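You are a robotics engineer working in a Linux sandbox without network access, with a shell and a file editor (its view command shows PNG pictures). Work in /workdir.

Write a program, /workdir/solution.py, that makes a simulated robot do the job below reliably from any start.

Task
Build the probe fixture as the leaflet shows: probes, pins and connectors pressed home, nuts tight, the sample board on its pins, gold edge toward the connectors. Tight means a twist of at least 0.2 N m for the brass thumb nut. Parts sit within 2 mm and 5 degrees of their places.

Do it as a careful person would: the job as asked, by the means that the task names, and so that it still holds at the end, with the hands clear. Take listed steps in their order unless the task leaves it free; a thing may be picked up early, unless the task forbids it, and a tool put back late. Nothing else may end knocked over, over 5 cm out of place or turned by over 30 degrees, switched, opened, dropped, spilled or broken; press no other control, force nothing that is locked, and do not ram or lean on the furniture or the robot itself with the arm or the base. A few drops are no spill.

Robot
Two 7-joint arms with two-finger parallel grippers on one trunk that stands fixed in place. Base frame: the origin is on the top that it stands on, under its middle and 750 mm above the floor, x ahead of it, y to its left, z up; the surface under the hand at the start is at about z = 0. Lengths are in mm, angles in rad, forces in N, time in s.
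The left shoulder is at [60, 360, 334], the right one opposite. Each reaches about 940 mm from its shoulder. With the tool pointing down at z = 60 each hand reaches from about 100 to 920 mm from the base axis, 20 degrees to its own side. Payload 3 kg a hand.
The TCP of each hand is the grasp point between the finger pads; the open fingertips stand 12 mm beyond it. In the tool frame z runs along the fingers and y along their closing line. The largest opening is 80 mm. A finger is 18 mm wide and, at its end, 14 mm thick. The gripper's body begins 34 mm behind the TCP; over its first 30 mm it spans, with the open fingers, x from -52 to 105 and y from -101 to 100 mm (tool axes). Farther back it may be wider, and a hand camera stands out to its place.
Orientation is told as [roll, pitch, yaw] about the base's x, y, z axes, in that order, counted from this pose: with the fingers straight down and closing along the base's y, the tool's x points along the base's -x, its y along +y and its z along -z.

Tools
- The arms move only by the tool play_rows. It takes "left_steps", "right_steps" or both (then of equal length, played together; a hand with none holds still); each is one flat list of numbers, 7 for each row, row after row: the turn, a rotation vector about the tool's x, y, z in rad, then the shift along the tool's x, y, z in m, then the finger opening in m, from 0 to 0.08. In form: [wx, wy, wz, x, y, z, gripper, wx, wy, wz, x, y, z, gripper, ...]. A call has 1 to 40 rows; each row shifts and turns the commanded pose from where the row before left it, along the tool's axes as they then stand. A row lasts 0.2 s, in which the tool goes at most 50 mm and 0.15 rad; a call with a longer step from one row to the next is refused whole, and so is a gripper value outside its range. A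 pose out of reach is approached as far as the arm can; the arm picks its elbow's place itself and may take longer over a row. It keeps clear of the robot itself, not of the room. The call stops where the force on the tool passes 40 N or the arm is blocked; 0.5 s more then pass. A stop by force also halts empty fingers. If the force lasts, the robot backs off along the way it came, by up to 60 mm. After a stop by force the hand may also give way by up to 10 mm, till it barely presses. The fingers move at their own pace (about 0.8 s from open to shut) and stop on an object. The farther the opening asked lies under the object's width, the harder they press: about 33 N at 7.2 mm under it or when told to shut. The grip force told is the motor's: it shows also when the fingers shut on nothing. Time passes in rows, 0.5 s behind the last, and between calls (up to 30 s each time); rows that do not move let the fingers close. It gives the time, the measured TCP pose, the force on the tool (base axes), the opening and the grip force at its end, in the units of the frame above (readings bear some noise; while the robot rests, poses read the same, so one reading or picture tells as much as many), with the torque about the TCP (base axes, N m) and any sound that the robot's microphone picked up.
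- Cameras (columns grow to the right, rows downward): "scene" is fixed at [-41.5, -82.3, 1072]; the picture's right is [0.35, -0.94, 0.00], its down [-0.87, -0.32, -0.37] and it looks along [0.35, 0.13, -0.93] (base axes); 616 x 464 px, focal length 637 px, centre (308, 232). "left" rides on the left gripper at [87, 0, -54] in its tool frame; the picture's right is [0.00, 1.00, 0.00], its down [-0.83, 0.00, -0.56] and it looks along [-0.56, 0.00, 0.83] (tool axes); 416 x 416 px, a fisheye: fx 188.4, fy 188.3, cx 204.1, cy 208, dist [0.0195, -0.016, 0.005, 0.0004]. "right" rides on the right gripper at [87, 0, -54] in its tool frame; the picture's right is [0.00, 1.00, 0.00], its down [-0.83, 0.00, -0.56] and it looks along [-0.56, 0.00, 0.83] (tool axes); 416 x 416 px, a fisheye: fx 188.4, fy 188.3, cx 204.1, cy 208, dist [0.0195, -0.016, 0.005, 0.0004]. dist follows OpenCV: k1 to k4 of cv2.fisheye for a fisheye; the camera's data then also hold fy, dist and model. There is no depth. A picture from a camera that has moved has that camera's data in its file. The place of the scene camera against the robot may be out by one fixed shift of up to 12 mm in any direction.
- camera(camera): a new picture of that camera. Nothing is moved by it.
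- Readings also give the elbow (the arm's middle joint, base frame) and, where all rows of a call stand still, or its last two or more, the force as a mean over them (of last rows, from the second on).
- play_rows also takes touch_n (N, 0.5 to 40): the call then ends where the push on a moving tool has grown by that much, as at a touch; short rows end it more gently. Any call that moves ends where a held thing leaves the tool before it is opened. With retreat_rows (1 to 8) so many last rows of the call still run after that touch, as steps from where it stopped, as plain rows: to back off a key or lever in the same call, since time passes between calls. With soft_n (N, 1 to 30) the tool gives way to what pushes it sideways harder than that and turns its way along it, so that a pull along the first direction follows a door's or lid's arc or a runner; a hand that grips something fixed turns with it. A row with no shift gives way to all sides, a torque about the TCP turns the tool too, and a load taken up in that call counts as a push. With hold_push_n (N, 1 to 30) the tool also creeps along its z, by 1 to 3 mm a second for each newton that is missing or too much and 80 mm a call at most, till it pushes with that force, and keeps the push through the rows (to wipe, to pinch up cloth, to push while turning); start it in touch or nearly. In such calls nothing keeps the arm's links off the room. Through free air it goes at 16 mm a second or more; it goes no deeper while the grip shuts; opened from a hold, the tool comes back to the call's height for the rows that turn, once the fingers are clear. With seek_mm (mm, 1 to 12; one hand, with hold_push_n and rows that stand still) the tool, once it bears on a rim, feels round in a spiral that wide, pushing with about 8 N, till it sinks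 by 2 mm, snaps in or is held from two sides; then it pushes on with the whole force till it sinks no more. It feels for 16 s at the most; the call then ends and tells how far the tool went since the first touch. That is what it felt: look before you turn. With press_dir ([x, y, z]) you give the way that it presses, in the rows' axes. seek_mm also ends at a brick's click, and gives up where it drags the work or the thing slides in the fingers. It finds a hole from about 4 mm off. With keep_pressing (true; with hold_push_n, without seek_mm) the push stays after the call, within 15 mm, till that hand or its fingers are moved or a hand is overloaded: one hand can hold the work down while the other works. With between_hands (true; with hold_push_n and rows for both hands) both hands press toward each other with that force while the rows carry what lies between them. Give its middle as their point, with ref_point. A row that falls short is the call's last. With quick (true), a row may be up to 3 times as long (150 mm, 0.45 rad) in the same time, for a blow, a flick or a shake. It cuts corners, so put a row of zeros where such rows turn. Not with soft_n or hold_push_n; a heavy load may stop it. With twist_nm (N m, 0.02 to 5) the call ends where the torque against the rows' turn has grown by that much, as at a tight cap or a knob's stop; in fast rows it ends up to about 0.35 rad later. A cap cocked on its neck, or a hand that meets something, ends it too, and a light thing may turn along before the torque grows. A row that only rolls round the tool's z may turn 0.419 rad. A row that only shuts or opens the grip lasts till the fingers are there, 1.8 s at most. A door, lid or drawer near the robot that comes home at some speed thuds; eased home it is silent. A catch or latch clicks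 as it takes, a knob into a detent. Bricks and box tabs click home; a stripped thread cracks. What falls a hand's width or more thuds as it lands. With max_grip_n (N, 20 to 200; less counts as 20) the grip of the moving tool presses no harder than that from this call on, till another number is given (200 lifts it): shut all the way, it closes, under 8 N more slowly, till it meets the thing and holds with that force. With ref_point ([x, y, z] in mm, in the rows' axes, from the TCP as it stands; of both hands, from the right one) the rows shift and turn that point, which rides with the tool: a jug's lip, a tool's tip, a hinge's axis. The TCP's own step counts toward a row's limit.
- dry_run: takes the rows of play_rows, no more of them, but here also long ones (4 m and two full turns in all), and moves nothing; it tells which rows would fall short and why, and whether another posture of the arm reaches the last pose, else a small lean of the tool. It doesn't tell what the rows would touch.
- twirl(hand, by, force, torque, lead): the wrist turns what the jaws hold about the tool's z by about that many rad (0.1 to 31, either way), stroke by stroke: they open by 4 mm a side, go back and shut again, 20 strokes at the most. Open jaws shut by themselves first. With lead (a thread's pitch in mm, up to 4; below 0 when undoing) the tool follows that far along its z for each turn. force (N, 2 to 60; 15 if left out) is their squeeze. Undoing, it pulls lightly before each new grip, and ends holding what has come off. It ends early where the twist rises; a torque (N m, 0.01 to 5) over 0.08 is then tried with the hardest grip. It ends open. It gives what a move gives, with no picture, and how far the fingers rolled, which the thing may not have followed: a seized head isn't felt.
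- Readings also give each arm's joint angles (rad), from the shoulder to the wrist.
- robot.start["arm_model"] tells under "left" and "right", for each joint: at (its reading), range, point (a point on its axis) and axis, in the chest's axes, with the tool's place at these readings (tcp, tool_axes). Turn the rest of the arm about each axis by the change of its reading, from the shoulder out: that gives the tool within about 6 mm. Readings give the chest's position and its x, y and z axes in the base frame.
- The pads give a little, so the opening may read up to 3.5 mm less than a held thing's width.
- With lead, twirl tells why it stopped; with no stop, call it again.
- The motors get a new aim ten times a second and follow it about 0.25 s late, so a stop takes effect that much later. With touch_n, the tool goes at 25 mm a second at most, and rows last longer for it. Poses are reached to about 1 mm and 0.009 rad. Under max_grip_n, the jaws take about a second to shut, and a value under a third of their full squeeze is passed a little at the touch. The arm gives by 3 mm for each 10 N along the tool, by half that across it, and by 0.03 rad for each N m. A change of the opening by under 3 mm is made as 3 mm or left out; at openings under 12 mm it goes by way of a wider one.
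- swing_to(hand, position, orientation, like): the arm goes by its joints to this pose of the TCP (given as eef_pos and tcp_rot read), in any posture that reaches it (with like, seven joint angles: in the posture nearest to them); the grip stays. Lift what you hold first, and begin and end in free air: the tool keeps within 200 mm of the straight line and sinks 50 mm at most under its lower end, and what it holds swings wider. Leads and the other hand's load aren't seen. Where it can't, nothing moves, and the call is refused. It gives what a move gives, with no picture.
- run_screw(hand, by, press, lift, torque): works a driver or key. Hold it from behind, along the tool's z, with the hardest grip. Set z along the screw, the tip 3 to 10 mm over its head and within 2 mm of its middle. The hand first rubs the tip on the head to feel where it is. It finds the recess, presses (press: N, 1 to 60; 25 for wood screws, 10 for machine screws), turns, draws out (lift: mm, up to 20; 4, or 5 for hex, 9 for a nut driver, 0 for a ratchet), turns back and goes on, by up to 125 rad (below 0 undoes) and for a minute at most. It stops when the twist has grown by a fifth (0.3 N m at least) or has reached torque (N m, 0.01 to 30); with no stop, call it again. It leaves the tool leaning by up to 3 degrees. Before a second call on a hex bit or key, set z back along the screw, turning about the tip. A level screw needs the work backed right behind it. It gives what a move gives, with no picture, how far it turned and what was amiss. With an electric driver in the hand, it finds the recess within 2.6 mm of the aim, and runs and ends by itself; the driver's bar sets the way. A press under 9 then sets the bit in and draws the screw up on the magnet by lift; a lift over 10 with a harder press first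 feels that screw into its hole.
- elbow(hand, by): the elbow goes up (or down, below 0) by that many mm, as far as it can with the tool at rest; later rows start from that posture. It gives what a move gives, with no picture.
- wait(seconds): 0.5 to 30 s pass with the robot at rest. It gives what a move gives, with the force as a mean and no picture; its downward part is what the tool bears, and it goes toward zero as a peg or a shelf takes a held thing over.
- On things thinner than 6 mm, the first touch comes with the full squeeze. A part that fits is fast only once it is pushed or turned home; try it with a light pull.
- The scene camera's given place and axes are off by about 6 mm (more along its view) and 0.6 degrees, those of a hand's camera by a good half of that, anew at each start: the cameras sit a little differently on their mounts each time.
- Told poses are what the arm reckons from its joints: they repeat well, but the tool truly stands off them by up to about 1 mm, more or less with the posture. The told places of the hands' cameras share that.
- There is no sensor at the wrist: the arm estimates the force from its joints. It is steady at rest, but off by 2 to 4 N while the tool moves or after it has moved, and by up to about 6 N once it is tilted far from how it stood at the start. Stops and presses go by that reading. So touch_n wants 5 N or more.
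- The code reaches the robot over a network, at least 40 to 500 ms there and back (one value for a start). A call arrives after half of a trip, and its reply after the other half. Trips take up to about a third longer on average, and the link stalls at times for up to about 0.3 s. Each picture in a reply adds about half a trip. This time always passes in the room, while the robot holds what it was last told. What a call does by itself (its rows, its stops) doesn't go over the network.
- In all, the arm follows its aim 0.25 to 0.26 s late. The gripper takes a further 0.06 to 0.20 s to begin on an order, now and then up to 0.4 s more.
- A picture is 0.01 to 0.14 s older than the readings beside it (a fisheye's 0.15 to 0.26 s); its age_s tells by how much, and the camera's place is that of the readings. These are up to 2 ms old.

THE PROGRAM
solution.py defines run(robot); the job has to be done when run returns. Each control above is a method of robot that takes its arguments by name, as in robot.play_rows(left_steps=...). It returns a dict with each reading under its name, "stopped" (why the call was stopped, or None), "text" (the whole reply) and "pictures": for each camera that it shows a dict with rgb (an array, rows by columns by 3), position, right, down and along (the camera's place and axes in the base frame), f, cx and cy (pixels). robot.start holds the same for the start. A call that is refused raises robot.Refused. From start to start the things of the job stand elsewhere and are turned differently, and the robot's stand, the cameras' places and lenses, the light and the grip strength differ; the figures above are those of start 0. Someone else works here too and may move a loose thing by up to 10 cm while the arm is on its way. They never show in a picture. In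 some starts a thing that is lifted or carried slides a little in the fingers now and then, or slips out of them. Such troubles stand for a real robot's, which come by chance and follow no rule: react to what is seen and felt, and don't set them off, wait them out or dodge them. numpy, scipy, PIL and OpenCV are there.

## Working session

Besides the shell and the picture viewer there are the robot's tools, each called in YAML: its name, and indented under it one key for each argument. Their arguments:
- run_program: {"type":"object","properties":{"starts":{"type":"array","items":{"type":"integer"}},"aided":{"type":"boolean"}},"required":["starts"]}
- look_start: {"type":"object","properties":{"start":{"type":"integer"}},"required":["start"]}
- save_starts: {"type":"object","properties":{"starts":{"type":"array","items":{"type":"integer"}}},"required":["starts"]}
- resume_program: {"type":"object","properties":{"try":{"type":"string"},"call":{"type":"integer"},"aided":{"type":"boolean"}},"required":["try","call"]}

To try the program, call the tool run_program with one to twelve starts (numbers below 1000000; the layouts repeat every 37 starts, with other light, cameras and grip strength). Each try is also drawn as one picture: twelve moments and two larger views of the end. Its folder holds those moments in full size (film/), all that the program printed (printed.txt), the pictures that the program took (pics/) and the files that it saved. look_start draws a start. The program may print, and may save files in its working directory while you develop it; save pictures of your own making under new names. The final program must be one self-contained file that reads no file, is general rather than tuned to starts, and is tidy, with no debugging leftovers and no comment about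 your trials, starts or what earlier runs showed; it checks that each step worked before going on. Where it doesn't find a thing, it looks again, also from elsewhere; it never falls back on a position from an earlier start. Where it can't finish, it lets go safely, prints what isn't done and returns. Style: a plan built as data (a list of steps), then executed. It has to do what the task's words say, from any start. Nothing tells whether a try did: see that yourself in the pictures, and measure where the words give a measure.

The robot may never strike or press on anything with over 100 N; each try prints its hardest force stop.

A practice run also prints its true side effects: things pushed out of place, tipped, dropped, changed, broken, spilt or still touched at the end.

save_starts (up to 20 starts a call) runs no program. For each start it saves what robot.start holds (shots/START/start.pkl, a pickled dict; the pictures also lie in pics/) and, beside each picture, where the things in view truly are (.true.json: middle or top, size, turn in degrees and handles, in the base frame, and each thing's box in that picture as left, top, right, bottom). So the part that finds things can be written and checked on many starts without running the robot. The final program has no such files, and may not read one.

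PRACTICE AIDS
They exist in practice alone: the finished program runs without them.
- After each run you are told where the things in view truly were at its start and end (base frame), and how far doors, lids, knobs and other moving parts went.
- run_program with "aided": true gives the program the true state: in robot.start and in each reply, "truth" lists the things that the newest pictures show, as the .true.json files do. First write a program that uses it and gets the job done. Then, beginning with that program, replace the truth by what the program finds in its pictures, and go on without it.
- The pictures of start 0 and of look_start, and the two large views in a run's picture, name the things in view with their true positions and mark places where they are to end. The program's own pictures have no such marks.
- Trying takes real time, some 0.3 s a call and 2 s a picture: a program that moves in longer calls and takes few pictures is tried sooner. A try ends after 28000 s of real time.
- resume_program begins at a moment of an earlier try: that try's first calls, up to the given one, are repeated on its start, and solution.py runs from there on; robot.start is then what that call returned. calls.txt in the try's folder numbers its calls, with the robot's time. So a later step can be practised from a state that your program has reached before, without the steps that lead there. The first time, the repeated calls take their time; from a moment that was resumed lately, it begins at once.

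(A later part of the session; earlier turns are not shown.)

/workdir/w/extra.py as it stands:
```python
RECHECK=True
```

```bash
cd /workdir/w && cat src/80_bench.py src/90_plan.py hook.py build.py
```

```text
# ---------------------------------------------------------------- keeping track of the table

TABLE = 70, 540, -540, 660


class Unfinished(Exception):
    """The job can't be finished."""


def assembly(parts):
    """The base with these parts seated on it, as one kind of thing. Where the plate is on, that is its main body."""
    parts = sorted(parts, key=lambda part: part.kind.name != "plate")
    solids = [solid._replace(middle=part.seat(solid.middle)) for part in parts for solid in part.shape.solids]
    first = sum(part.kind.name == "plate" for part in parts)
    return replace(KINDS["base"], shape=Shape(*solids[:first], *BASE.solids, *solids[first:], step=4), shown=1 - len(parts) / 60)


class Bench:
    """The arms and what is known of the things before them. A thing with a score of zero is lost."""

    def __init__(self, robot):
        self.arms = [Arm(robot, "right"), Arm(robot, "left")]
        self.things, self.trusted, self.bulky = [], [], np.zeros((0, 3))

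    def known(self, name=None, but=None):
        adrift = not any(t.score > 0 and t.kind.name == "base" for t in self.things)
        return [t for t in self.things if t.score > 0 and not (t.seat and adrift) and t is not but and name in (None, t.kind.name)]

    @property
    def base(self):
        return self.known("base")[0]

    def surroundings(self, place, but=None):
        carried = [arm.held for arm in self.arms]
        return Surroundings(place, [thing for thing in self.known(but=but) if thing not in carried], self.bulky)

    def path(self, arm, target, lowest=CARRY):
        """The lowest route to the target that keeps the hand and its load off the leaflet."""
        points = hand(80, 80).cloud[::12]
        if arm.held:
            points = np.vstack([points, arm.grip.pose.inverse()(arm.held.shape.cloud[::5])])
        for height in (lowest, lowest + 60, lowest + 140):
            route = arm.route(target, height)
            if all(leaflet.gap(pose(points)).min() > 15 for leaflet in self.known("leaflet") for pose in route):
                break
        return [*route, *[target + rise * Z for rise in (60, 40, 20) if target.p[2] + rise < height], target, target]

    def park(self, arm, lowest=CARRY):
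        if not arm.resting:
            if not arm.reaches(self.path(arm, arm.rest, lowest)):
                arm.unwind()
            arm.play(self.path(arm, arm.rest, lowest))

    def try_travel(self, arm, target, onward=(), alone=True):
        """Takes the arm to the target, if it reaches that and the poses that follow. If not, the last is shunned."""
        for other in self.arms:
            if alone and other is not arm:
                self.park(other)
        if abs(arm.joints[2]) > 0.6:
            arm.unwind()
        path = self.path(arm, target)
        arm.shunned.append([target, *onward][-1])
        if not arm.reaches([*path, *onward]):
            return False
        arm.play(path)
        arm.shunned.pop()
        return True

    def travel(self, arm, target, onward=(), alone=True):
        if not self.try_travel(arm, target, onward, alone):
            raise Mishap(f"the {arm.side} arm doesn't reach the place in that posture")

    def look_at(self, point, earlier=()):
        """A list with a close view of a point, from a side that the earlier views leave out, if a hand gets there."""
        near, options = self.surroundings(point + 60 * Z), []
        lowest = 92 if all(self.known(name) for name in ("base", "plate", "board")) else 145
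        for yaw, pitch, far in product(np.arange(12) * np.pi / 6, (0, 0.35), (90, 130, 180)):
            R = tool_axes(yaw, pitch)
            pose = Pose(R, point - R @ [58 - 0.53 * far, 0, far])
            cost = far / 30 + pitch + near.cramp(hand(80, 80), pose + -20 * Z) + TOO_HARD * (pose.p[2] < lowest)
            cost += sum(5 * np.exp(-length(pose(MOUNT.p) - view.eye.p) / 50) for view in earlier)
            for arm in self.arms:
                effort = length(pose.p - arm.aim.p) / 300 + 0.5 * abs(arm.bearing(pose)[1] - arm.bearing(arm.aim)[1])
                options.append((cost + effort + arm.strain(pose) + 100 * bool(arm.held), arm, pose))
        for _, arm, pose in sorted(options, key=lambda option: option[0])[:8]:
            arm.opening = 0 if arm.held else 80
            if self.try_travel(arm, pose):
                return [arm.look()]
        return []

    def sweep(self, shift=0):
        """Views of the whole table, taken with the free hands."""
        views = []
        for arm in [arm for arm in self.arms if not arm.held]:
            shots, arm.opening = [], 80
            for i, y in enumerate(np.arange(590, 140, -110) if arm.sign > 0 else np.arange(-510, 160, 110)):
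                if self.try_travel(arm, Pose(tool_axes(0, 0.2), (315 + 90 * ((i + shift) % 2), y, CARRY))):
                    shots.append(arm.shoot())
            if arm.white is None:
                arm.mount, arm.white = calibrate([picture for picture, _, _ in shots])
            views += [arm.view(*shot) for shot in shots]
        return views

    def missing(self, kind):
        return kind.count - len(self.known(kind.name))

    def note(self, thing):
        thing.kind = KINDS[thing.kind.name]
        thing.shape = LEAFLET_STAND if thing.kind.name == "leaflet" else thing.kind.shape
        self.things.append(straighten(thing))

    def locate(self, kinds, views, area, levels):
        """Notes the missing things of these kinds that the views show: first those that are easy to tell."""
        for kind, tray in product(kinds, self.known("tray")):
            for place in kind.racks:
                thing = Thing(kind.shape, tray.pose @ Pose(p=place), kind, Stance(np.eye(3), 0, 0, place[2]))
                if self.missing(kind) and not any(overlap(thing, other) for other in self.known()):
                    if settle(thing, nearest(views, thing.middle), self.known(), 1.0).score > 0.22:
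                        self.note(thing)
        examined = []
        for stances in (slice(1), slice(None)):
            doubtful = []
            for kind in kinds:
                where = (400, 640, -400, 400) if kind.name == "leaflet" else area
                for thing in find(kind, self.missing(kind), views, where, levels, self.known(), kind.stances[stances], self.plausible):
                    if self.missing(kind) and (certain(thing, views) or kind.name == "leaflet"):
                        self.note(thing)
                    elif not any(other.kind is kind and overlap(thing, other) for other in examined):
                        doubtful.append(thing)
            for thing in sorted(doubtful, key=lambda thing: -thing.score):
                if self.missing(thing.kind) and not any(overlap(thing, other) for other in self.known()):
                    examined.append(thing)
                    self.look_closer(thing, views)

    def plausible(self, thing):
        """Whether the thing is clear of the robot's trunk, and has something to rest on."""
        cloud = thing.pose(thing.shape.cloud)
        if min(length(arm.columns - thing.middle[:2]).min() for arm in self.arms) < 120:
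            return False
        return (cloud[:, 2].min() < 5 or thing.kind.name in LARGE or any(other.gap(cloud).min() < 4 for other in self.known())
                or any(length(self.bulky - thing.middle) < 30))

    def look_closer(self, thing, views):
        """Notes a doubtful thing as two closer views show it, if they do."""
        count = len(views)
        for _ in range(2):
            views += self.look_at(thing.middle, views)
        area, level = around(thing.middle, 25), thing.shape.lowest(thing.pose)
        for thing in find(thing.kind, len(views) > count, views, area, [level], self.known(), thing.kind.stances, self.plausible)[:1]:
            self.note(thing)

    def hunt(self, kind, place):
        """Looks for one more thing of a kind, near a place and then ever farther from it."""
        place, views, missing = np.array([*place[:2], 20]), [], self.missing(kind)
        levels = (12, 45, 80) if kind.name in LARGE else (4, 37, 70)[:2 + any(t.seat for t in self.known("plate"))]
        for reach, ring, count in ((50, 0, 2), (170, 90, 4), (330, 220, 6), (1200, 0, 0)):
            for angle in np.arange(count) * 2 * np.pi / max(1, count):
                spot = place + ring * np.array([np.cos(angle), np.sin(angle), 0])
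                views += self.look_at(np.clip(spot, (130, -480, 0), (460, 600, 50)), views)
            views += [] if count else self.sweep(1)
            area = np.clip(around(place, reach), np.repeat(TABLE[::2], 2), np.repeat(TABLE[1::2], 2))
            self.locate([kind], views, area, levels)
            if self.missing(kind) < missing:
                return
        raise Unfinished(f"the {kind.name} wasn't found")

    def survey(self):
        for arm in self.arms:
            self.park(arm, lowest=340)
        views = self.sweep()
        self.bulky = find_bulky(views, (90, 620, -700, 800))
        self.locate([KINDS[name] for name in LARGE], views, TABLE, [17])
        if not self.known("base"):
            self.hunt(KINDS["base"], (300, 100))
        area = TABLE
        for tray in self.known("tray"):
            area = np.clip(around(tray.middle, 260), (70, 70, -700, -700), (540, 540, 700, 700))
            for x, y in ((-55, 10), (-55, 90), (55, 90), (55, 10)):
                views += self.look_at(tray.pose((x, y, 15)), views)
        self.locate([kind for kind in KINDS.values() if kind.name not in LARGE], views, area, [5])
        for kind in KINDS.values():
            while kind.grips and self.missing(kind):
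                self.hunt(kind, self.known("tray")[0].pose((0, 70, 0)) if self.known("tray") else (350, -100))

    def find_lost(self):
        """Looks again for whatever seems no longer to be where it was. What is there after all is trusted for a while."""
        self.trusted = []
        for thing in sorted((t for t in self.things if t.score == 0), key=lambda thing: thing.kind.name != "base"):
            self.hunt(assembly([t for t in self.things if t.seat]) if thing.kind.name == "base" else thing.kind, thing.middle)
            self.things.remove(thing)
            self.trusted += [found for found in self.known(thing.kind.name) if length(found.middle - thing.middle) < 4]
            self.move_base(self.base.pose)

    def move_base(self, pose):
        self.base.pose = pose
        for thing in self.things:
            if thing.seat:
                thing.pose = pose @ thing.seat

    def check_base(self, view, but=None):
        """Fits the base to a new view."""
        cover = [plate for plate in self.known("plate", but) if plate.seat]
        kind, others = assembly(cover), [t for t in self.known(but=self.base) if t not in cover]
        level = Pose(turn(self.base.pose.yaw * Z), self.base.pose.p * [1, 1, 0])
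        tried = []
        for step in (0, 3, 8):
            rough = polish(kind.shape, FLAT, level.R[None], level(kind.shape.middle)[None], [view], step)[0] if step else level
            pose = fit(kind.shape, rough, [view], [0, 0, 0.02, 2, 2, 0.4], others)
            tried.append((match(Thing(kind.shape, pose, kind), [view], others), pose))
            if tried[-1][0] > SURE:
                break
        score, pose = max(tried, key=lambda trial: trial[0])
        if score > 0.2:
            self.move_base(pose)
        elif self.base not in self.trusted:
            self.base.score = 0
            raise Mishap("the base doesn't seem to be where it was")


# ---------------------------------------------------------------- the plan

# seat: where the part's foot ends, in the base's frame; seating: how it is brought there from above;
# entry: how far above the seat it first meets the fixture; push: the force to seat it (N);
# rest: how high it stays till it is turned; pace: the length of a row while it feels its way down.
Step = namedtuple("Step", "name skill part seat seating entry push rest pace", defaults=(None, None, None, 0, 0, 0, 2))


def mount(part, x, y, level, seating, skill=Job.mount, **how):
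    return Step(f"the {part} at ({x}, {y})", skill, part, Pose(p=(x, y, level)), seating, **how)


PLAN = [
    Step("finding the parts", Job.survey),
    *[mount(f"{colour} probe", x, y, 36, Job.press_in, entry=10, push=17) for colour, places in SOCKETS.items() for x, y in places],
    *[mount("pin", x, y, 36, Job.press_in, entry=10, push=25) for x, y in BUSHINGS],
    mount("grey connector", -45, -66, 37, Job.press_in, entry=10.5, push=26),
    mount("green connector", 45, -66, 37, Job.press_in, entry=10.5, push=26),
    *[mount("spacer", x, y, 35, Job.slip_on, entry=44, push=8, pace=4) for x, y in STUDS],
    mount("plate", 0, 20, 64, Job.slip_on, entry=30, push=10, pace=4),
    *[mount("nut", x, y, 69, Job.catch_thread, Job.screw_on, entry=10, rest=8, pace=1) for x, y in STUDS],
    mount("board", 0, 20, 83, Job.slip_on, entry=11, push=6),
]


def run(robot):
    job, left = Job(robot), list(PLAN)
    try:
        while left:
            job.do(left[0])
            left.pop(0)
    except (Unfinished, robot.Refused) as reason:
        print(f"Stopped, because {reason}. Not done: {'; '.join(step.name for step in left)}.")
    job.clear_away()
    if not left:
        print("The fixture is built.")
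# ================= development hook (not part of the final program)
import pickle as _pk, time as _tm, sys as _sys, os as _os, traceback as _tb
_LOG=open('log.txt','w'); _ST={'n':0,'truth':None,'clock':0,'shots':0,'cpu':_tm.process_time()}
RESUME=None; CAP=2300
def log(*a): print(*a,file=_LOG,flush=True)
def _f(v,k=1): return '('+','.join(f'{x:.{k}f}' for x in v)+')'
def _d(t,po=None):
    po=po or t.pose; sh=t.shape; c=po((sh.cloud.min(0)+sh.cloud.max(0))/2)
    return f"{_f(c)} t{np.degrees(np.arccos(np.clip(po.R[2,2],-1,1))):.1f} y{np.degrees(po.yaw):.1f}"
_NM={'fixture base':'base','white spacer':'spacer','guide plate':'plate','green sample board':'board','locating pin':'pin','brass thumb nut':'nut'}
def _tr(t):
    T=[u for u in _ST['truth'] or [] if t.kind and _NM.get(u['name'],u['name'])==t.kind.name]
    if not T: return ''
    u=min(T,key=lambda u:length(np.array(u['centre'])-t.middle))
    return f" TRUE {_f(u['centre'],0)} t{u['tilt']} y{u['yaw']:.0f}"
class _Proxy:
    def __init__(s,robot): s._r=robot; s.start=robot.start; s.Refused=robot.Refused
    def __getattr__(s,name):
        f=getattr(s._r,name)
        def call(**kw):
            cpu=_tm.process_time()-_ST['cpu']
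            if _ST['clock']>CAP: log('CAPPED'); raise SystemExit('capped')
            try: r=f(**kw)
            except s.Refused as e: log('  REFUSED',name,e); raise
            _ST['cpu']=_tm.process_time(); _ST['n']+=1; _ST['clock']=r.get('clock',_ST['clock'])
            head=f"  #{_ST['n']} {_ST['clock']:.0f}s"+(f" cpu{cpu:.0f}" if cpu>1.5 else '')
            if name=='camera': _ST['truth']=r.get('truth'); log(head,'camera',kw['camera'],'shot',_ST['shots'])
            elif name=='dry_run':
                if 'fall short' in r['text']: log(head,'dry',r['text'][:300].replace('\n',' '))
            else:
                side='left' if 'left_steps' in kw or kw.get('hand')=='left' else 'right'; g=lambda k:r[side+'_'+k]
                opts={k:v for k,v in kw.items() if not k.endswith('_steps') and k!='press_dir'}
                extra=[l for l in r['text'].split('\n') if 'heard' in l or 'reach' in l or 'since' in l]
                log(head,side[0],name if name!='play_rows' else f"{len(kw[side+'_steps'])//7}r",opts or '',_f(g('eef_pos')),_f(g('tcp_rot'),2),'F',_f(g('wrist_force'),0),f"Mz{g('moment')[2]:.2f} o{g('opening')} g{g('grip_force'):.0f} q7 {g('joint angles')[6]:.2f} q3 {g('joint angles')[2]:.2f}",('STOP '+r['stopped'][:60]) if r['stopped'] else '',*[e[:200] for e in extra])
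            return r
        return call
def _wrap(cls,name,before=None,after=None):
    old=getattr(cls,name)
    def new(self,*a,**k):
        if before: before(self,*a,**k)
        r=old(self,*a,**k)
        if after: after(self,r,*a,**k)
        return r
    setattr(cls,name,new)
def _shot(arm,r):
    _os.makedirs('shots',exist_ok=True); job=_ST['job']
    _pk.dump(dict(side=arm.side,pic=r[0],pose=(r[1].R,r[1].p),gap=r[2],truth=_ST['truth'],n=_ST['n'],state=_state(job,False)),open(f"shots/{_ST['shots']}.pkl",'wb')); _ST['shots']+=1
_wrap(Arm,'shoot',after=_shot)
_P=lambda p:None if p is None else (p.R,p.p)
_U=lambda p:None if p is None else Pose(*p)
def _state(job,bulky=True):
    return dict(things=[(t.kind.name,_P(t.pose),t.stance and tuple(t.stance),t.score,_P(t.seat)) for t in job.things],bulky=job.bulky if bulky else None,
      arms=[dict(aim=_P(a.aim),pose=_P(a.pose),gap=a.gap,opening=a.opening,mount=_P(a.mount),white=a.white,held=job.things.index(a.held) if a.held else None,grip=a.grip and (_P(a.grip.pose),*a.grip[1:]),shunned=[_P(p) for p in a.shunned],shoulder=a.shoulder) for a in job.arms],n=_ST['n'])
def _restore(job,S):
    job.things=[Thing(LEAFLET_STAND if n=='leaflet' else KINDS[n].shape,_U(p),KINDS[n],st and Stance(*st),sc,_U(se)) for n,p,st,sc,se in S['things']]
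    if S['bulky'] is not None: job.bulky=S['bulky']
    for a,d in zip(job.arms,S['arms']):
        a.aim,a.pose,a.gap,a.opening,a.mount,a.white=_U(d['aim']),_U(d['pose']),d['gap'],d['opening'],_U(d['mount']),d['white']
        a.joints=[0]*7; a.held=None if d['held'] is None else job.things[d['held']]; a.grip=d['grip'] and Grip(_U(d['grip'][0]),*d['grip'][1:]); a.shunned=[_U(p) for p in d['shunned']]
RECHECK=False
def _do(job,step):
    _ST['job']=job; k=_ALL.index(step)
    if k==20 and RECHECK:
        for s in _ALL[16:20]:
            log(f"== STEP 99 recheck")
            try: job.screw_on(s)
            except Mishap: pass
    pass; _os.makedirs('states',exist_ok=True); _pk.dump(_state(job),open(f'states/{k}.pkl','wb'))
    log(f"== STEP {k} {step.name} after call {_ST['n']} at {_ST['clock']:.0f}s")
_ALL=list(PLAN)
_wrap(Job,'do',before=_do)
def _hd(h):
    tool=h.pose@h.grip.pose; tilt,yaw,tw=h.arm.bearing(tool)
    return f"{h.arm.side[0]} c{h.cost:.1f} g{h.grip.cost or 0:.1f}{'SNATCH' if h.grip.cost is None else ''} w{h.grip.width} t{np.degrees(length(tilt)):.0f} z{tool.p[2]:.0f} play{h.play}"
_wrap(Job,'choose',after=lambda job,w,*a:log(f"WAY {w.cost:.1f} {w.thing.kind.name} {_d(w.thing)} | {_hd(w.pick)} | {_hd(w.place) if w.place else 'RELAY'} {'HANDOVER' if w.tool else ''}"))
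_wrap(Job,'note',after=lambda job,r,t:log(f"NOTE {t.kind.name} {t.score:.2f} {_d(t)}{_tr(t)}"))
_wrap(Job,'check_hold',after=lambda job,r,arm,view:log(f"HOLD {_d(arm.held)}{_tr(arm.held)} tcp in part {_f(arm.grip.pose.p)} lean {_f(np.degrees(tilt_of(-arm.grip.pose.R[:,2]))[:2])} best {_ST.get('best',0):.2f}") or _ST.update(best=0))
for _n in ('hunt','set_down','hand_over','look_closer'): _wrap(Job,_n,before=lambda job,*a,_n=_n,**k:log('DO',_n))
_match=match
def match(thing,views,others=()):
    s=_match(thing,views,others); fr=_sys._getframe(1); who=fr.f_code.co_name
    if who in('<genexpr>','<listcomp>'): who=fr.f_back.f_code.co_name
    if who=='check_hold': _ST['best']=max(_ST.get('best',0),s)
    elif who!='settle': log(f"   {who}: {thing.kind.name if thing.kind else ''} {s:.2f} {_d(thing)}{_tr(thing)}")
    return s
_mi=Mishap.__init__
def _mishap(self,*a): log('MISHAP',*a); _mi(self,*a)
Mishap.__init__=_mishap
_run=run
def run(robot):
    global PLAN
    robot=_Proxy(robot)
    if RESUME:
        S=_pk.load(open(f'/workdir/runs/{RESUME[0]}/states/{RESUME[1]}.pkl','rb')); PLAN=_ALL[RESUME[1]:RESUME[2]]; _ST['n']=S['n']
        robot.start={**_pk.load(open('/workdir/shots/0/start.pkl','rb')),**robot.start}
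        _wrap(Job,'__init__',after=lambda job,r,*a:_restore(job,S))
    try: _run(robot)
    except Exception: log(_tb.format_exc()); raise
    log(f"END at {_ST['clock']:.0f}s, {_ST['n']} calls, {_ST['shots']} shots, cpu {_tm.process_time():.0f} mem {__import__('resource').getrusage(0).ru_maxrss//1024}")
"""build.py [final]: src/*.py -> /workdir/w/sol.py (library) ; and /workdir/solution.py with 'dev' or 'final'"""
import glob,sys
text=''.join(open(f).read() for f in sorted(glob.glob('/workdir/w/src/*.py'))).rstrip()+'\n'
open('/workdir/w/sol.py','w').write(text)
if len(sys.argv)>1:
    if sys.argv[1]=='dev': text+='\n\n'+open('/workdir/w/hook.py').read()
    if len(sys.argv)>2: text+='\n\n'+open(sys.argv[2]).read()
    open('/workdir/solution.py','w').write(text)
```

```bash
cd /workdir/w && cat src/85_job.py
```

```text
# ---------------------------------------------------------------- the skills

THREAD_PITCH, STROKE = 1.5, 3.2
TURNING_GRIPS = [Grip(Pose(tool_axes(0, lean), 15.5 * Z), 25, 4 * abs(lean)) for lean in (0, 0.13, -0.13, 0.26, -0.26)]


def likeliest(misses):
    """Where a narrow hole most likely lies, across and along the fingers' closing line, after these misses."""
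    grid = np.dstack(np.meshgrid(*[np.linspace(-3, 3, 61)] * 2))
    chance = np.exp(-1.3 * length(grid / (0.9, 0.55)))
    for miss in misses:
        chance *= 1 - 0.92 * np.exp(-(length(grid - miss) / 0.7) ** 4)
    return grid.reshape(-1, 2)[blur(chance, 4).argmax()]


class Job(Bench):
    """What the robot does with the parts. Each skill checks its result and raises Mishap if it is amiss."""

    def creep(self, arm, target, step=10):
        """Goes on to the target till something is touched twice. Tells whether it got about there."""
        for _ in range(2):
            if not arm.go(target, step=step, touch_n=6)[0] or length(arm.pose.p - target.p) < 2:
                return True
        return length(arm.pose.p - target.p) < 4

    def grasp(self, arm, thing, grip, play, giver=None):
        """Checks the thing's place from close by, goes in and shuts the fingers on it."""
        tool = thing.pose @ grip.pose
        back = -55 * tool.R[:, 2]
        arm.opening = grip.width + play
        self.travel(arm, tool + back, [tool], alone=not giver)
        view, others = arm.look(), self.known(but=thing)
        if giver:
            others = [Thing(hand(round(giver.gap), round(giver.gap)), giver.pose)]
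        doubt = [0.01, 0.01, 0.01, 1.5, 1.5, 1.5] if giver else [0.01, 0.01, 0.1, 3, 3, 0.5]
        pose = fit(thing.shape, thing.pose, [view], doubt, others)
        if giver or match(replace(thing, pose=pose), [view], others) > 0.45 * min(thing.score, 0.5):
            thing.pose = pose
        elif thing not in self.trusted:
            thing.score = 0
            raise Mishap(f"the {thing.kind.name} doesn't seem to be where it was")
        target = thing.pose @ grip.pose
        reached = self.creep(arm, target + back * 0.6) and self.creep(arm, target)
        if reached:
            arm.shut()
        if not reached or not (2 if grip.cost is None else grip.width - 3.5) < arm.gap < grip.width + 2.5:
            arm.shunned.append(tool)
            arm.open(grip.width + play)
            arm.go(arm.aim + back * min(1, length(arm.pose.p - (tool + back).p) / 55), step=15)
            thing.score *= bool(giver)
            raise Mishap(f"the fingers didn't get hold of the {thing.kind.name}")
        off = target.inverse()(arm.pose.p) * [1, 0, 1]
        arm.held, arm.grip = thing, grip._replace(pose=grip.pose @ Pose(p=off), width=min(grip.width, round(arm.gap) + 2))

    def lift(self, arm):
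        """Raises the part just grasped. One beside an arm's column is drawn away first, lest it catch there."""
        cloud, away = arm.held.pose(arm.held.shape.cloud), 0
        for one in self.arms:
            near = length((cloud - one.shoulder)[:, :2]).min()
            away = away + unit((arm.held.middle - one.shoulder) * [1, 1, 0]) * max(0, 125 - near)
        arm.play([arm.aim + 9 * Z, arm.aim + 12 * Z + away, arm.aim + 30 * Z + away], step=10)

    def check_hold(self, arm, view):
        """Fits the held part to a new view, since it may have slid or turned between the pads. Tells whether it could."""
        thing, tool, tried = arm.held, arm.pose, []
        views, fingers = [view.bare], [Thing(hand(arm.grip.width + 1, arm.grip.width + 1), tool)]
        for slide, swing in product((0, 3, 6, 9, -3, -6), [0] if thing.kind.round else (0, 0.12, -0.12, 0.25, -0.25)):
            moved = bool(slide or swing)
            doubt = [0, 0, 0, 0.2, 0.3] if thing.kind.round else [2e-4 * thing.shape.radius, 0.03, 0.01, 1, 0.4]
            pose = thing.pose.turned(swing * tool.R[:, 1], tool.p) + -slide * Z
            for _ in range(1 + (thing.kind.name in LARGE)):
                pose = fit(thing.shape, pose, views, [*doubt, 0.3 + moved], fingers, tool.R, tool.p)
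            tried.append((match(replace(thing, pose=pose), views, fingers) - 0.05 * bool(slide) - 0.4 * abs(swing), pose))
        score, pose = max(tried, key=lambda trial: trial[0])
        if score > 0.15:
            thing.pose, arm.grip = pose, arm.grip._replace(pose=pose.inverse() @ tool)
        return score > 0.15

    def release(self, arm):
        arm.open(max(arm.gap + 7, 18))
        arm.go(arm.aim + 50 * Z, step=20)

    def hand_over(self, way):
        giver, taker, thing = way.pick.arm, way.place.arm, way.thing
        self.travel(giver, way.tool)
        self.check_hold(giver, giver.look())
        thing.pose = thing.pose @ way.twin
        giver.grip = giver.grip._replace(pose=way.twin.inverse() @ giver.grip.pose)
        self.grasp(taker, thing, way.place.grip, 10, giver)
        giver.open(giver.gap + 7)
        giver.go(giver.aim + -70 * giver.aim.R[:, 2], step=15)
        return taker

    def set_down(self, arm):
        """Lays the held part on a free spot of the table."""
        thing, grip, options = arm.held, arm.grip, []
        taken = np.vstack([self.bulky, *[other.pose(other.shape.cloud[::4]) for other in self.known(but=thing)]])
        spots = np.array(list(product(spread(130, 440, 25), spread(-420, 520, 25))))
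        room = np.array([length(taken[:, :2] - spot).min() for spot in spots]) - thing.shape.radius
        trunk = length(spots[:, None] - np.vstack([one.columns for one in self.arms])).min(1) - thing.shape.radius
        merit = (np.minimum(room, 70) + 0.25 * np.minimum(trunk, 240) - 0.04 * length(spots - arm.pose.p[:2])
                 - 0.1 * np.abs(spots[:, 1]))
        levels = [Pose(), Pose(thing.pose.R), Pose(turn(-tilt_of(-arm.pose.R[:, 2])) @ thing.pose.R)]
        level = min(levels, key=lambda pose: pose(thing.shape.middle)[2] - thing.shape.lowest(pose) + tilt_cost(pose @ grip.pose) / 2)
        for i in best_apart(merit - merit.min(), spots, 60, 6):
            poses = [Pose(spin.R @ level.R, [*spots[i], 0] - spin.R @ level.R @ thing.shape.middle) for spin in spins(12)]
            poses = [pose + -min(pose(thing.shape.cloud)[:, 2].min(), hand(20, 20).lowest(pose @ grip.pose) - 1) * Z for pose in poses]
            for hold in holds([arm], grip, poses, self.surroundings(poses[0].p, thing), (7,)):
                options.append((hold.cost - 0.2 * merit[i], hold.pose @ grip.pose))
        for _, tool in sorted(options, key=lambda option: option[0]):
            if self.try_travel(arm, tool + 50 * Z, [tool]):
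                self.creep(arm, tool + -2 * Z, step=3)
                self.release(arm)
                thing.score = 0
                return
        raise Unfinished(f"there is no free spot for the {thing.kind.name}")

    def choose(self, things, seat):
        """The cheapest way to bring one of the things to the seat. Easy ways are sought first."""
        at_seat = self.surroundings(seat.p + 20 * Z)
        for bound in (3, 6, 11, 20, 2 * TOO_HARD):
            way = Way(bound, None, None)
            for thing in things:
                other = best_way(self.arms, thing, seat, self.surroundings(thing.middle, thing), at_seat, way.cost)
                way = other if other.thing else way
            if way.thing:
                return way
        for arm in self.arms:
            arm.shunned.clear()
        things[0].score = 0
        raise Mishap(f"the fingers find no room around the {things[0].kind.name}")

    def fetch(self, step):
        """Takes a part of the step's kind in a grip that suits its seat. Tells which arm has it, if one has."""
        seat = self.base.pose @ step.seat
        if all(thing.seat for thing in self.known(step.part)):
            self.hunt(KINDS[step.part], (self.known("tray") + [self.base])[0].middle)
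        loose = [thing for thing in self.known(step.part) if not thing.seat]
        in_the_way = [thing for thing in loose if (abs(self.base.pose.inverse()(thing.middle)) < BASE.halves[0] * [1, 1, 9]).all()]
        way = self.choose(in_the_way or loose, seat)
        arm, way.thing.pose = way.pick.arm, way.pick.pose
        self.grasp(arm, way.thing, way.pick.grip, way.pick.play)
        self.lift(arm)
        if not way.place:
            self.set_down(arm)
            raise Mishap(f"the {step.part} was laid where it can be gripped better")
        return self.hand_over(way) if way.tool else arm

    def touch_down(self, arm, step, home):
        """Lifts the held part clear and lowers it toward home till it touches. Tells how high it stays."""
        top = home + (step.entry + 3) * Z
        arm.play([arm.aim + max(0, top.p[2] - arm.aim.p[2]) * Z, top, top], step=8)
        arm.go(home + (step.rest - 1.5) * Z, step=step.pace, touch_n=6)
        return arm.pose.p[2] - home.p[2]

    def peck(self, arm, step, home):
        """Touches down around home till the part sinks in deeper than on the rim. Tells whether it did."""
        across = unit(np.cross(home.R[:, 1], Z))
        axes, misses, heights = np.array([across, np.cross(Z, across)]), [], [step.entry + 0.7]
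        for last in np.arange(10) == 9:
            shift = misses[np.argmin(heights[1:])] if last else likeliest(misses)
            heights.append(self.touch_down(arm, step, home + shift @ axes))
            if heights[-1] < np.median(heights[:-1]) - (0.7 if last else 1.2):
                return True
            misses.append(axes @ (arm.pose.p - home.p))
        return False

    def press_in(self, arm, step, home, width):
        """Finds the hole and presses the part into it. Tells whether it was heard to snap home."""
        if not self.peck(arm, step, home):
            return False
        entered = arm.pose
        snapped = "snap" in arm.shove(step.push, entered.p[2] - home.p[2]) or "snap" in arm.seek(step.push, width)
        arm.go(entered + (arm.pose.p - entered.p)[2] * Z, strict=False)
        return snapped

    def slip_on(self, arm, step, home, width):
        """Lowers the part over its studs or pins, feeling for them if it stops high. Tells whether it went down."""
        slack = min(5, step.entry / 3)
        if self.touch_down(arm, step, home) > slack / 2:
            arm.seek(step.push, width)
        return arm.pose.p[2] - home.p[2] < slack and length((arm.pose.p - home.p)[:2]) < width + 2

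    def catch_thread(self, arm, step, home, _):
        """Sets the nut on its stud and gives it a first turn. Tells whether it then withstands a light pull."""
        if not self.peck(arm, step, home):
            return False
        self.stroke(arm, self.free_turn(arm, arm.held.pose, arm.grip), strict=False)
        return arm.go(arm.aim + 5 * Z, step=1, touch_n=6)[0]

    def insert(self, arm, step):
        """Brings the held part over its seat and puts it on. Tells whether it went home."""
        thing, seat = arm.held, self.base.pose @ step.seat
        twins = [seat @ twin for twin in thing.kind.twins]
        if step.rest:
            twins = sorted(twins, key=lambda pose: -self.free_turn(arm, pose, arm.grip))[:6]
        options = holds([arm], arm.grip, twins, self.surroundings(seat.p + 20 * Z), (7,))
        if not options or not thing.kind.goes_on_in(arm.grip):
            return False
        seat = self.base.pose.inverse() @ options[0].pose

        def over(height):
            return self.base.pose @ (seat + height * Z) @ arm.grip.pose

        def hidden(tool):
            """The share of the base that the part hides from the camera."""
            inward = arm.grip.pose @ tool.inverse()
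            return np.isfinite(thing.shape.entries(arm.grip.pose(MOUNT.p), (inward @ self.base.pose)(BASE.core))).any(1).mean()

        def align():
            """Finds the part and the base anew. Tells whether the part still hangs as it should."""
            view = arm.look()
            sound = self.check_hold(arm, view) or thing.kind.name not in LARGE
            if sound and hidden(arm.pose) < 0.6:
                self.check_base(view)
            return sound

        high = CARRY - over(0).p[2]
        lookouts = [(over(high) + aside * self.base.pose.R[:, 1], abs(aside) / 50) for aside in (0, 90, -90, 130, -130)]
        lookout, _ = min(lookouts, key=lambda option: option[1] + arm.strain(option[0]) + 10 * hidden(option[0]))
        self.travel(arm, lookout, [over(high), over(0)])
        if not align():
            return False
        if length(over(high).p - arm.aim.p) > 15:
            arm.go(over(high))
        for width in (3, 4, 6):
            arm.go(over(step.entry + 9), step=20)
            if align() and step.seating(self, arm, step, over(0), width):
                thing.seat = seat + step.rest * Z
                return True
            arm.go(arm.aim + max(0, (over(step.entry + 5).p - arm.aim.p)[2]) * Z, step=8)
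        return False

    def as_seen(self, thing, views):
        """A part that should be on its seat, as the views show it there or a little higher."""
        self.check_base(views[-1], thing)
        others = self.known(but=thing)
        seen = [replace(thing, pose=fit(thing.shape, thing.pose + rise * Z, views, [0.01, 0.01, 0.02, 0.5, 0.5, 2], others))
                for rise in (0, 3.5, 7)]
        return max((replace(one, score=match(one, views, others)) for one in seen), key=lambda one: one.score)

    def check_level(self, arm, thing):
        """Checks in a picture, and in doubt in two more, that the part lies right down on its seat."""
        views = [arm.look()]
        for doubts in range(3):
            views += self.look_at(thing.middle, views) if doubts else []
            seen = self.as_seen(thing, views)
            if seen.score > 0.2 and length(seen.middle - thing.middle) < 2:
                return
        thing.pose, thing.score, thing.seat = seen.pose, seen.score * (seen.score > SURE), None
        raise Mishap(f"the {thing.kind.name} doesn't sit on its seat")

    def leave(self, arm):
        """Lets go of a seated part and checks that it stays. A small one is felt for if it is hard to see."""
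        thing, tool, width = arm.held, arm.aim, arm.gap
        self.release(arm)
        if thing.kind.name in LARGE:
            self.check_level(arm, thing)
        elif self.as_seen(thing, [arm.look()]).score < 0.2:
            self.creep(arm, tool)
            arm.shut()
            if abs(arm.gap - width) > 2.5:
                thing.score, thing.seat = 0, None
            self.release(arm)
            if not thing.seat:
                raise Mishap(f"the {thing.kind.name} didn't stay on its seat")

    def mount(self, step):
        """Puts a part of the step's kind on its seat, unless one is there. Tells which it is."""
        for thing in self.known(step.part):
            place = self.base.pose.inverse() @ thing.pose
            if step.rest and not thing.seat and not any(arm.held for arm in self.arms) and place.R[2, 2] > 0.98:
                if length((place.p - step.seat.p)[:2]) < 3:
                    thing.seat = step.seat + max(0, place.p[2] - step.seat.p[2]) * Z
            if thing.seat and length((thing.seat.p - step.seat.p)[:2]) < 1:
                return thing
        arm = next((arm for arm in self.arms if arm.held), None) or self.fetch(step)
        thing = arm.held
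        if not self.insert(arm, step):
            self.set_down(arm)
            raise Mishap(f"the {step.part} didn't go home")
        self.leave(arm)
        return thing

    def free_turn(self, arm, pose, grip):
        """How far the arm can turn a nut clockwise from this pose on, in this grip."""
        leaflets = Surroundings(pose.p, self.known("leaflet"), self.bulky)
        for angle in np.arange(0, STROKE + 0.1, 0.2):
            tool = pose.turned(-angle * Z, pose.p) @ grip.pose
            if arm.strain(tool) + leaflets.cramp(hand(25, 35), tool) > 3:
                return max(0, angle - 0.2)
        return STROKE

    def stroke(self, arm, angle, lead=THREAD_PITCH, pace=ROLL - 0.005, **options):
        """Turns the tool clockwise about the nut, sinking with the thread. Tells whether the twist stopped it."""
        start, axis = arm.aim, (arm.aim @ arm.grip.pose.inverse()).p
        turns = np.linspace(0, angle, int(abs(angle) / pace) + 2)[1:]
        poses = [start.turned(-a * Z, axis) + -a * lead / (2 * np.pi) * Z for a in turns]
        return arm.play([*poses, poses[-1]], **options)[0]

    def screw_on(self, step):
        """Puts a nut on its stud and runs it down, stroke by stroke, till the twist shows that it is tight."""
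        nut, options = self.mount(step), []
        for arm, spin, grip in product(self.arms, nut.kind.twins, TURNING_GRIPS):
            tool = Pose(spin.R, nut.pose.p) @ grip.pose
            angle = self.free_turn(arm, Pose(spin.R, nut.pose.p), grip)
            twist = arm.bearing(tool)[2] - angle / 2
            cost = grip.cost + abs(twist) / 3 - angle + length(arm.aim.p - tool.p) / 1000
            options.append((cost, arm, grip, tool.R, angle))
        _, arm, grip, R, angle = min(options, key=lambda option: option[0])
        if angle < 0.6:
            raise Unfinished("the hand has no room to turn the nut")

        def start():
            return Pose(R, nut.pose(grip.pose.p))

        def take_hold():
            """Opens the fingers, turns them back and shuts them anew. Tells whether the nut is between them."""
            arm.opening = 35
            back = np.linspace(arm.bearing(start())[1] - arm.bearing(arm.aim)[1], 0, 9)
            arm.play([arm.aim, *[start().turned(-a * Z, nut.pose.p) for a in back[:: 1 if back[0] > 0.4 else 8]], start()])
            arm.shut()
            return abs(arm.gap - grip.width) < 2.5

        arm.opening = 35
        self.travel(arm, start() + 30 * Z, [start()])
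        self.check_base(arm.look())
        arm.grip, stops, turned, down, tight = grip, 0, 0, False, False
        reached = self.creep(arm, start())
        while reached and turned < 55 and take_hold():
            if stops >= (3 if down else 5):
                self.stroke(arm, 0.6, 0, pace=0.1, strict=False)
                tight = True
                break
            if stops or turned > 42:
                stopped = self.stroke(arm, 0.6, 0, pace=0.1, twist_nm=0.23)
            else:
                stopped = self.stroke(arm, angle, THREAD_PITCH * (not down), twist_nm=0.3)
            done = max(0.3, arm.bearing(start())[1] - arm.bearing(arm.pose)[1])
            stops, turned = (stops + 1) * stopped, turned + done
            nut.seat = Pose(p=np.maximum(step.seat.p, nut.seat.p - done * THREAD_PITCH / (2 * np.pi) * Z))
            down = nut.seat.p[2] == step.seat.p[2]
            self.move_base(self.base.pose)
        self.release(arm)
        if tight:
            nut.seat = step.seat
            self.move_base(self.base.pose)
        if not (tight and down):
            self.check_level(arm, nut)
        if not tight:
            raise Mishap("the nut doesn't get tight")

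    def do(self, step):
        """Does a step. After a Mishap it finds what is lost and tries again, every third time from the arms' rest."""
        for attempt in range(1, 13):
            try:
                for arm in self.arms * (attempt % 3 == 0):
                    self.park(arm)
                self.find_lost()
                return step.skill(self, step) if step.part else step.skill(self)
            except Mishap as mishap:
                print(f"{step.name}: {mishap}.")
        raise Unfinished("it failed again and again")

    def clear_away(self):
        """Lays down whatever is still held and takes both hands away."""
        for arm in self.arms:
            try:
                if arm.held:
                    self.set_down(arm)
                self.park(arm)
            except (Mishap, Unfinished) as trouble:
                print(f"While clearing away: {trouble}.")
```

```bash
cd /workdir/w && export OMP_NUM_THREADS=1 && python3 build.py && cat smoke.py | head -80 && (time python3 smoke.py 12 2>&1 | tail -15)
```

```text
"""runs the steps against a fake robot, only to catch Python errors"""
from t56 import *
import random
random.seed(int(sys.argv[2]) if len(sys.argv)>2 else 0); BAD=float(sys.argv[3]) if len(sys.argv)>3 else 0
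job=world('013_start'+sys.argv[1]); s=load('024_start7',30)
class R:
    Refused=KeyError; start=fake().start; st=dict(start); n=0
    def put(s,side,po,gap=None):
        s.st[side+'_eef_pos']=list(po.p); s.st[side+'_tcp_rot']=list(Rotation.from_matrix(po.R@tool_axes(0)).as_euler('xyz'))
        if gap is not None: s.st[side+'_opening']=gap
    def play_rows(s,**k):
        side='left' if 'left_steps' in k else 'right'; arm=job.arms[side=='left']; r=s.st[side+'_tcp_rot']; po=Pose(tool_axes(r[2],r[1],r[0]),s.st[side+'_eef_pos']); s.n+=1
        rows=np.array(k[side+'_steps']).reshape(-1,7); assert 1<=len(rows)<=40 and (length(rows[:,3:6])<=.05).all() and (length(rows[:,:3])<=.419).all() and (0<=rows[:,6]).all()
        for row in rows: po=po@Pose(turn(row[:3]),row[3:6]*1000)
        fr=sys._getframe(1); names=[]
        while fr: names.append(fr.f_code.co_name); loc=fr.f_locals; s.w=loc['grip'].width if fr.f_code.co_name in('grasp','screw_on') and 'grip' in loc and 'shut' in names else getattr(s,'w',10); fr=fr.f_back
        s.put(side,po,rows[-1,6]*1000 or s.w-1); bad=random.random()<BAD
        if bad and 'touch_down' in names and 'touch_n' in k: s.put(side,po+12*Z)
        stop=('twist_nm' in k and (k['twist_nm']<.25 or random.random()<.2)) or ('catch_thread' in names and 'touch_n' in k and not bad) or (bad and random.random()<.1)
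        return {**s.st,'stopped':'x' if stop else None,'text':'' if bad else 'snap'}
    def dry_run(s,**k): return {'text':'fall short' if random.random()<BAD/5 else ''}
    def swing_to(s,hand,position,orientation,like): s.put(hand,Pose(tool_axes(*orientation[::-1]),position)); return s.st
    def camera(s_,camera): return {'pictures':{camera:s.pic}}
r=R()
for a in job.arms: a.robot=r; a.white=(190,190,190)
sol.fit=lambda shape,pose,*a,**k:pose; sol.match=lambda *a,**k:0.1 if random.random()<BAD else 0.6; sol.polish=lambda sh,st,R_,m,*a:[Pose(R_[0],m[0]-R_[0]@sh.middle)]
def hunt(kind,place):
    lost=min((t for t in job.things if t.score==0 and t.kind.name==kind.name),key=lambda t:length(t.middle-place)); job.things.append(replace(lost,score=.6))
job.hunt=hunt
for st in PLAN[1:]: job.do(st); print(st.name,r.n,end='; ',flush=True)
job.clear_away()
the red probe at (-28, 3) 14; the red probe at (28, 3) 27; the red probe at (28, 37) 40; the blue probe at (0, 3) 53; the blue probe at (-28, 37) 66; the blue probe at (0, 37) 79; the pin at (-56, 20) 92; the pin at (56, 20) 105; the grey connector at (-45, -66) 118; the green connector at (45, -66) 131; the spacer at (-86, -18) 142; the spacer at (86, 58) 154; the spacer at (86, -18) 165; the spacer at (-86, 58) 185; the plate at (0, 20) 198; the nut at (-86, -18) 242; the nut at (86, 58) 281; the nut at (86, -18) 322; the nut at (-86, 58) 366; the board at (0, 20) 378; 
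real	0m44.503s
user	0m43.821s
sys	0m0.628s
```

```bash
cd /workdir/w && export OMP_NUM_THREADS=1 && cat t56.py && (time timeout 500 python3 t56.py 8 10 5 2>&1 | tail -70)
```

```text
"""planner on truth worlds"""
from t24 import *
import json
def tworld(n):
    T={}
    for f in glob.glob(f'/workdir/shots/{n}/pics/*.true.json'):
        for t in json.load(open(f))['things']: T[(t['name'],tuple(t['centre']))]=t
    job=Job(fake()); job.bulky=np.zeros((0,3)); other=[]
    for t in T.values():
        nm=NAMES.get(t['name'],t['name'])
        if nm not in KINDS: other.append((nm,t['centre'],t['size'])); continue
        k=KINDS[nm]; R=turn(np.radians(t['yaw'])*Z)@turn(np.radians(t['tilt'])*(Y if k.round else X)); c=(k.shape.cloud.min(0)+k.shape.cloud.max(0))/2
        po=Pose(R,np.array(t['centre'])-R@c)
        if t['tilt']<3: po.p[2]=t['foot_top_z'][0]
        job.things.append(Thing(k.shape,po,k,None,0.6))
    return job,other
if __name__=='__main__':
  for n in map(int,sys.argv[1:]):
    job,other=tworld(n); out=[]; t00=time.process_time()
    if not job.known('base'): print(n,'no base'); continue
    for step in PLAN[1:]:
        loose=[t for t in job.known(step.part) if not t.seat]
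        if not loose: out.append('?'); continue
        t0=time.process_time(); seat=job.base.pose@step.seat
        try: way=job.choose(loose,seat)
        except Mishap: print('  ',step.part,'NONE',descr(loose[0].shape,loose[0].pose)); out.append('NONE'); continue
        dt=time.process_time()-t0
        out.append(f"{way.pick.arm.side[0]}{way.cost:.0f}{'H' if way.tool else '' if way.place else 'R'}")
        if way.cost>12 or (step.part=='plate' and way.cost>5): print('  ',step.part,f'{way.cost:.1f} {dt:.1f}s',descr(way.thing.shape,way.thing.pose),'|',hd(way.pick),'|',hd(way.place) if way.place else 'RELAY')
        way.thing.seat=step.seat; job.move_base(job.base.pose)
    print(n,' '.join(out),f'{time.process_time()-t00:.0f}s',flush=True)
8 r1 r1 l1 r1 r1 r2 r0 l0 r2 ? r1 r0 r0 l0 l1 ? ? ? ? l7 1s
10 r1 r1 r1 r1 r1 r2 r0 r1 l11H ? r0 r1 l0 r2 l4 ? ? ? ? l6 10s
   board 19.3 0.2s (287.0,377.0,28.1) tilt 0 yaw 7 | l c1.2 g3.1 w28 t30 z40 | RELAY
5 r1 r1 r1 r1 r1 r2 l0 r2 r1 ? l0 r0 r2 r0 l4 ? ? ? ? l19R 1s
real	0m16.071s
user	0m15.953s
sys	0m0.115s
```

```bash
cd /workdir/w && echo "CAP=3600" > extra.py && python3 build.py dev extra.py && rm -rf src_027 && cp -r src src_027 && ls /workdir/runs | tail -15
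```

```text
024_start8
024_start9
025_start0
026_start10
026_start12
026_start2
026_start20
026_start23
026_start24
026_start26
026_start3
026_start5
026_start6
026_start8
026_start9
```

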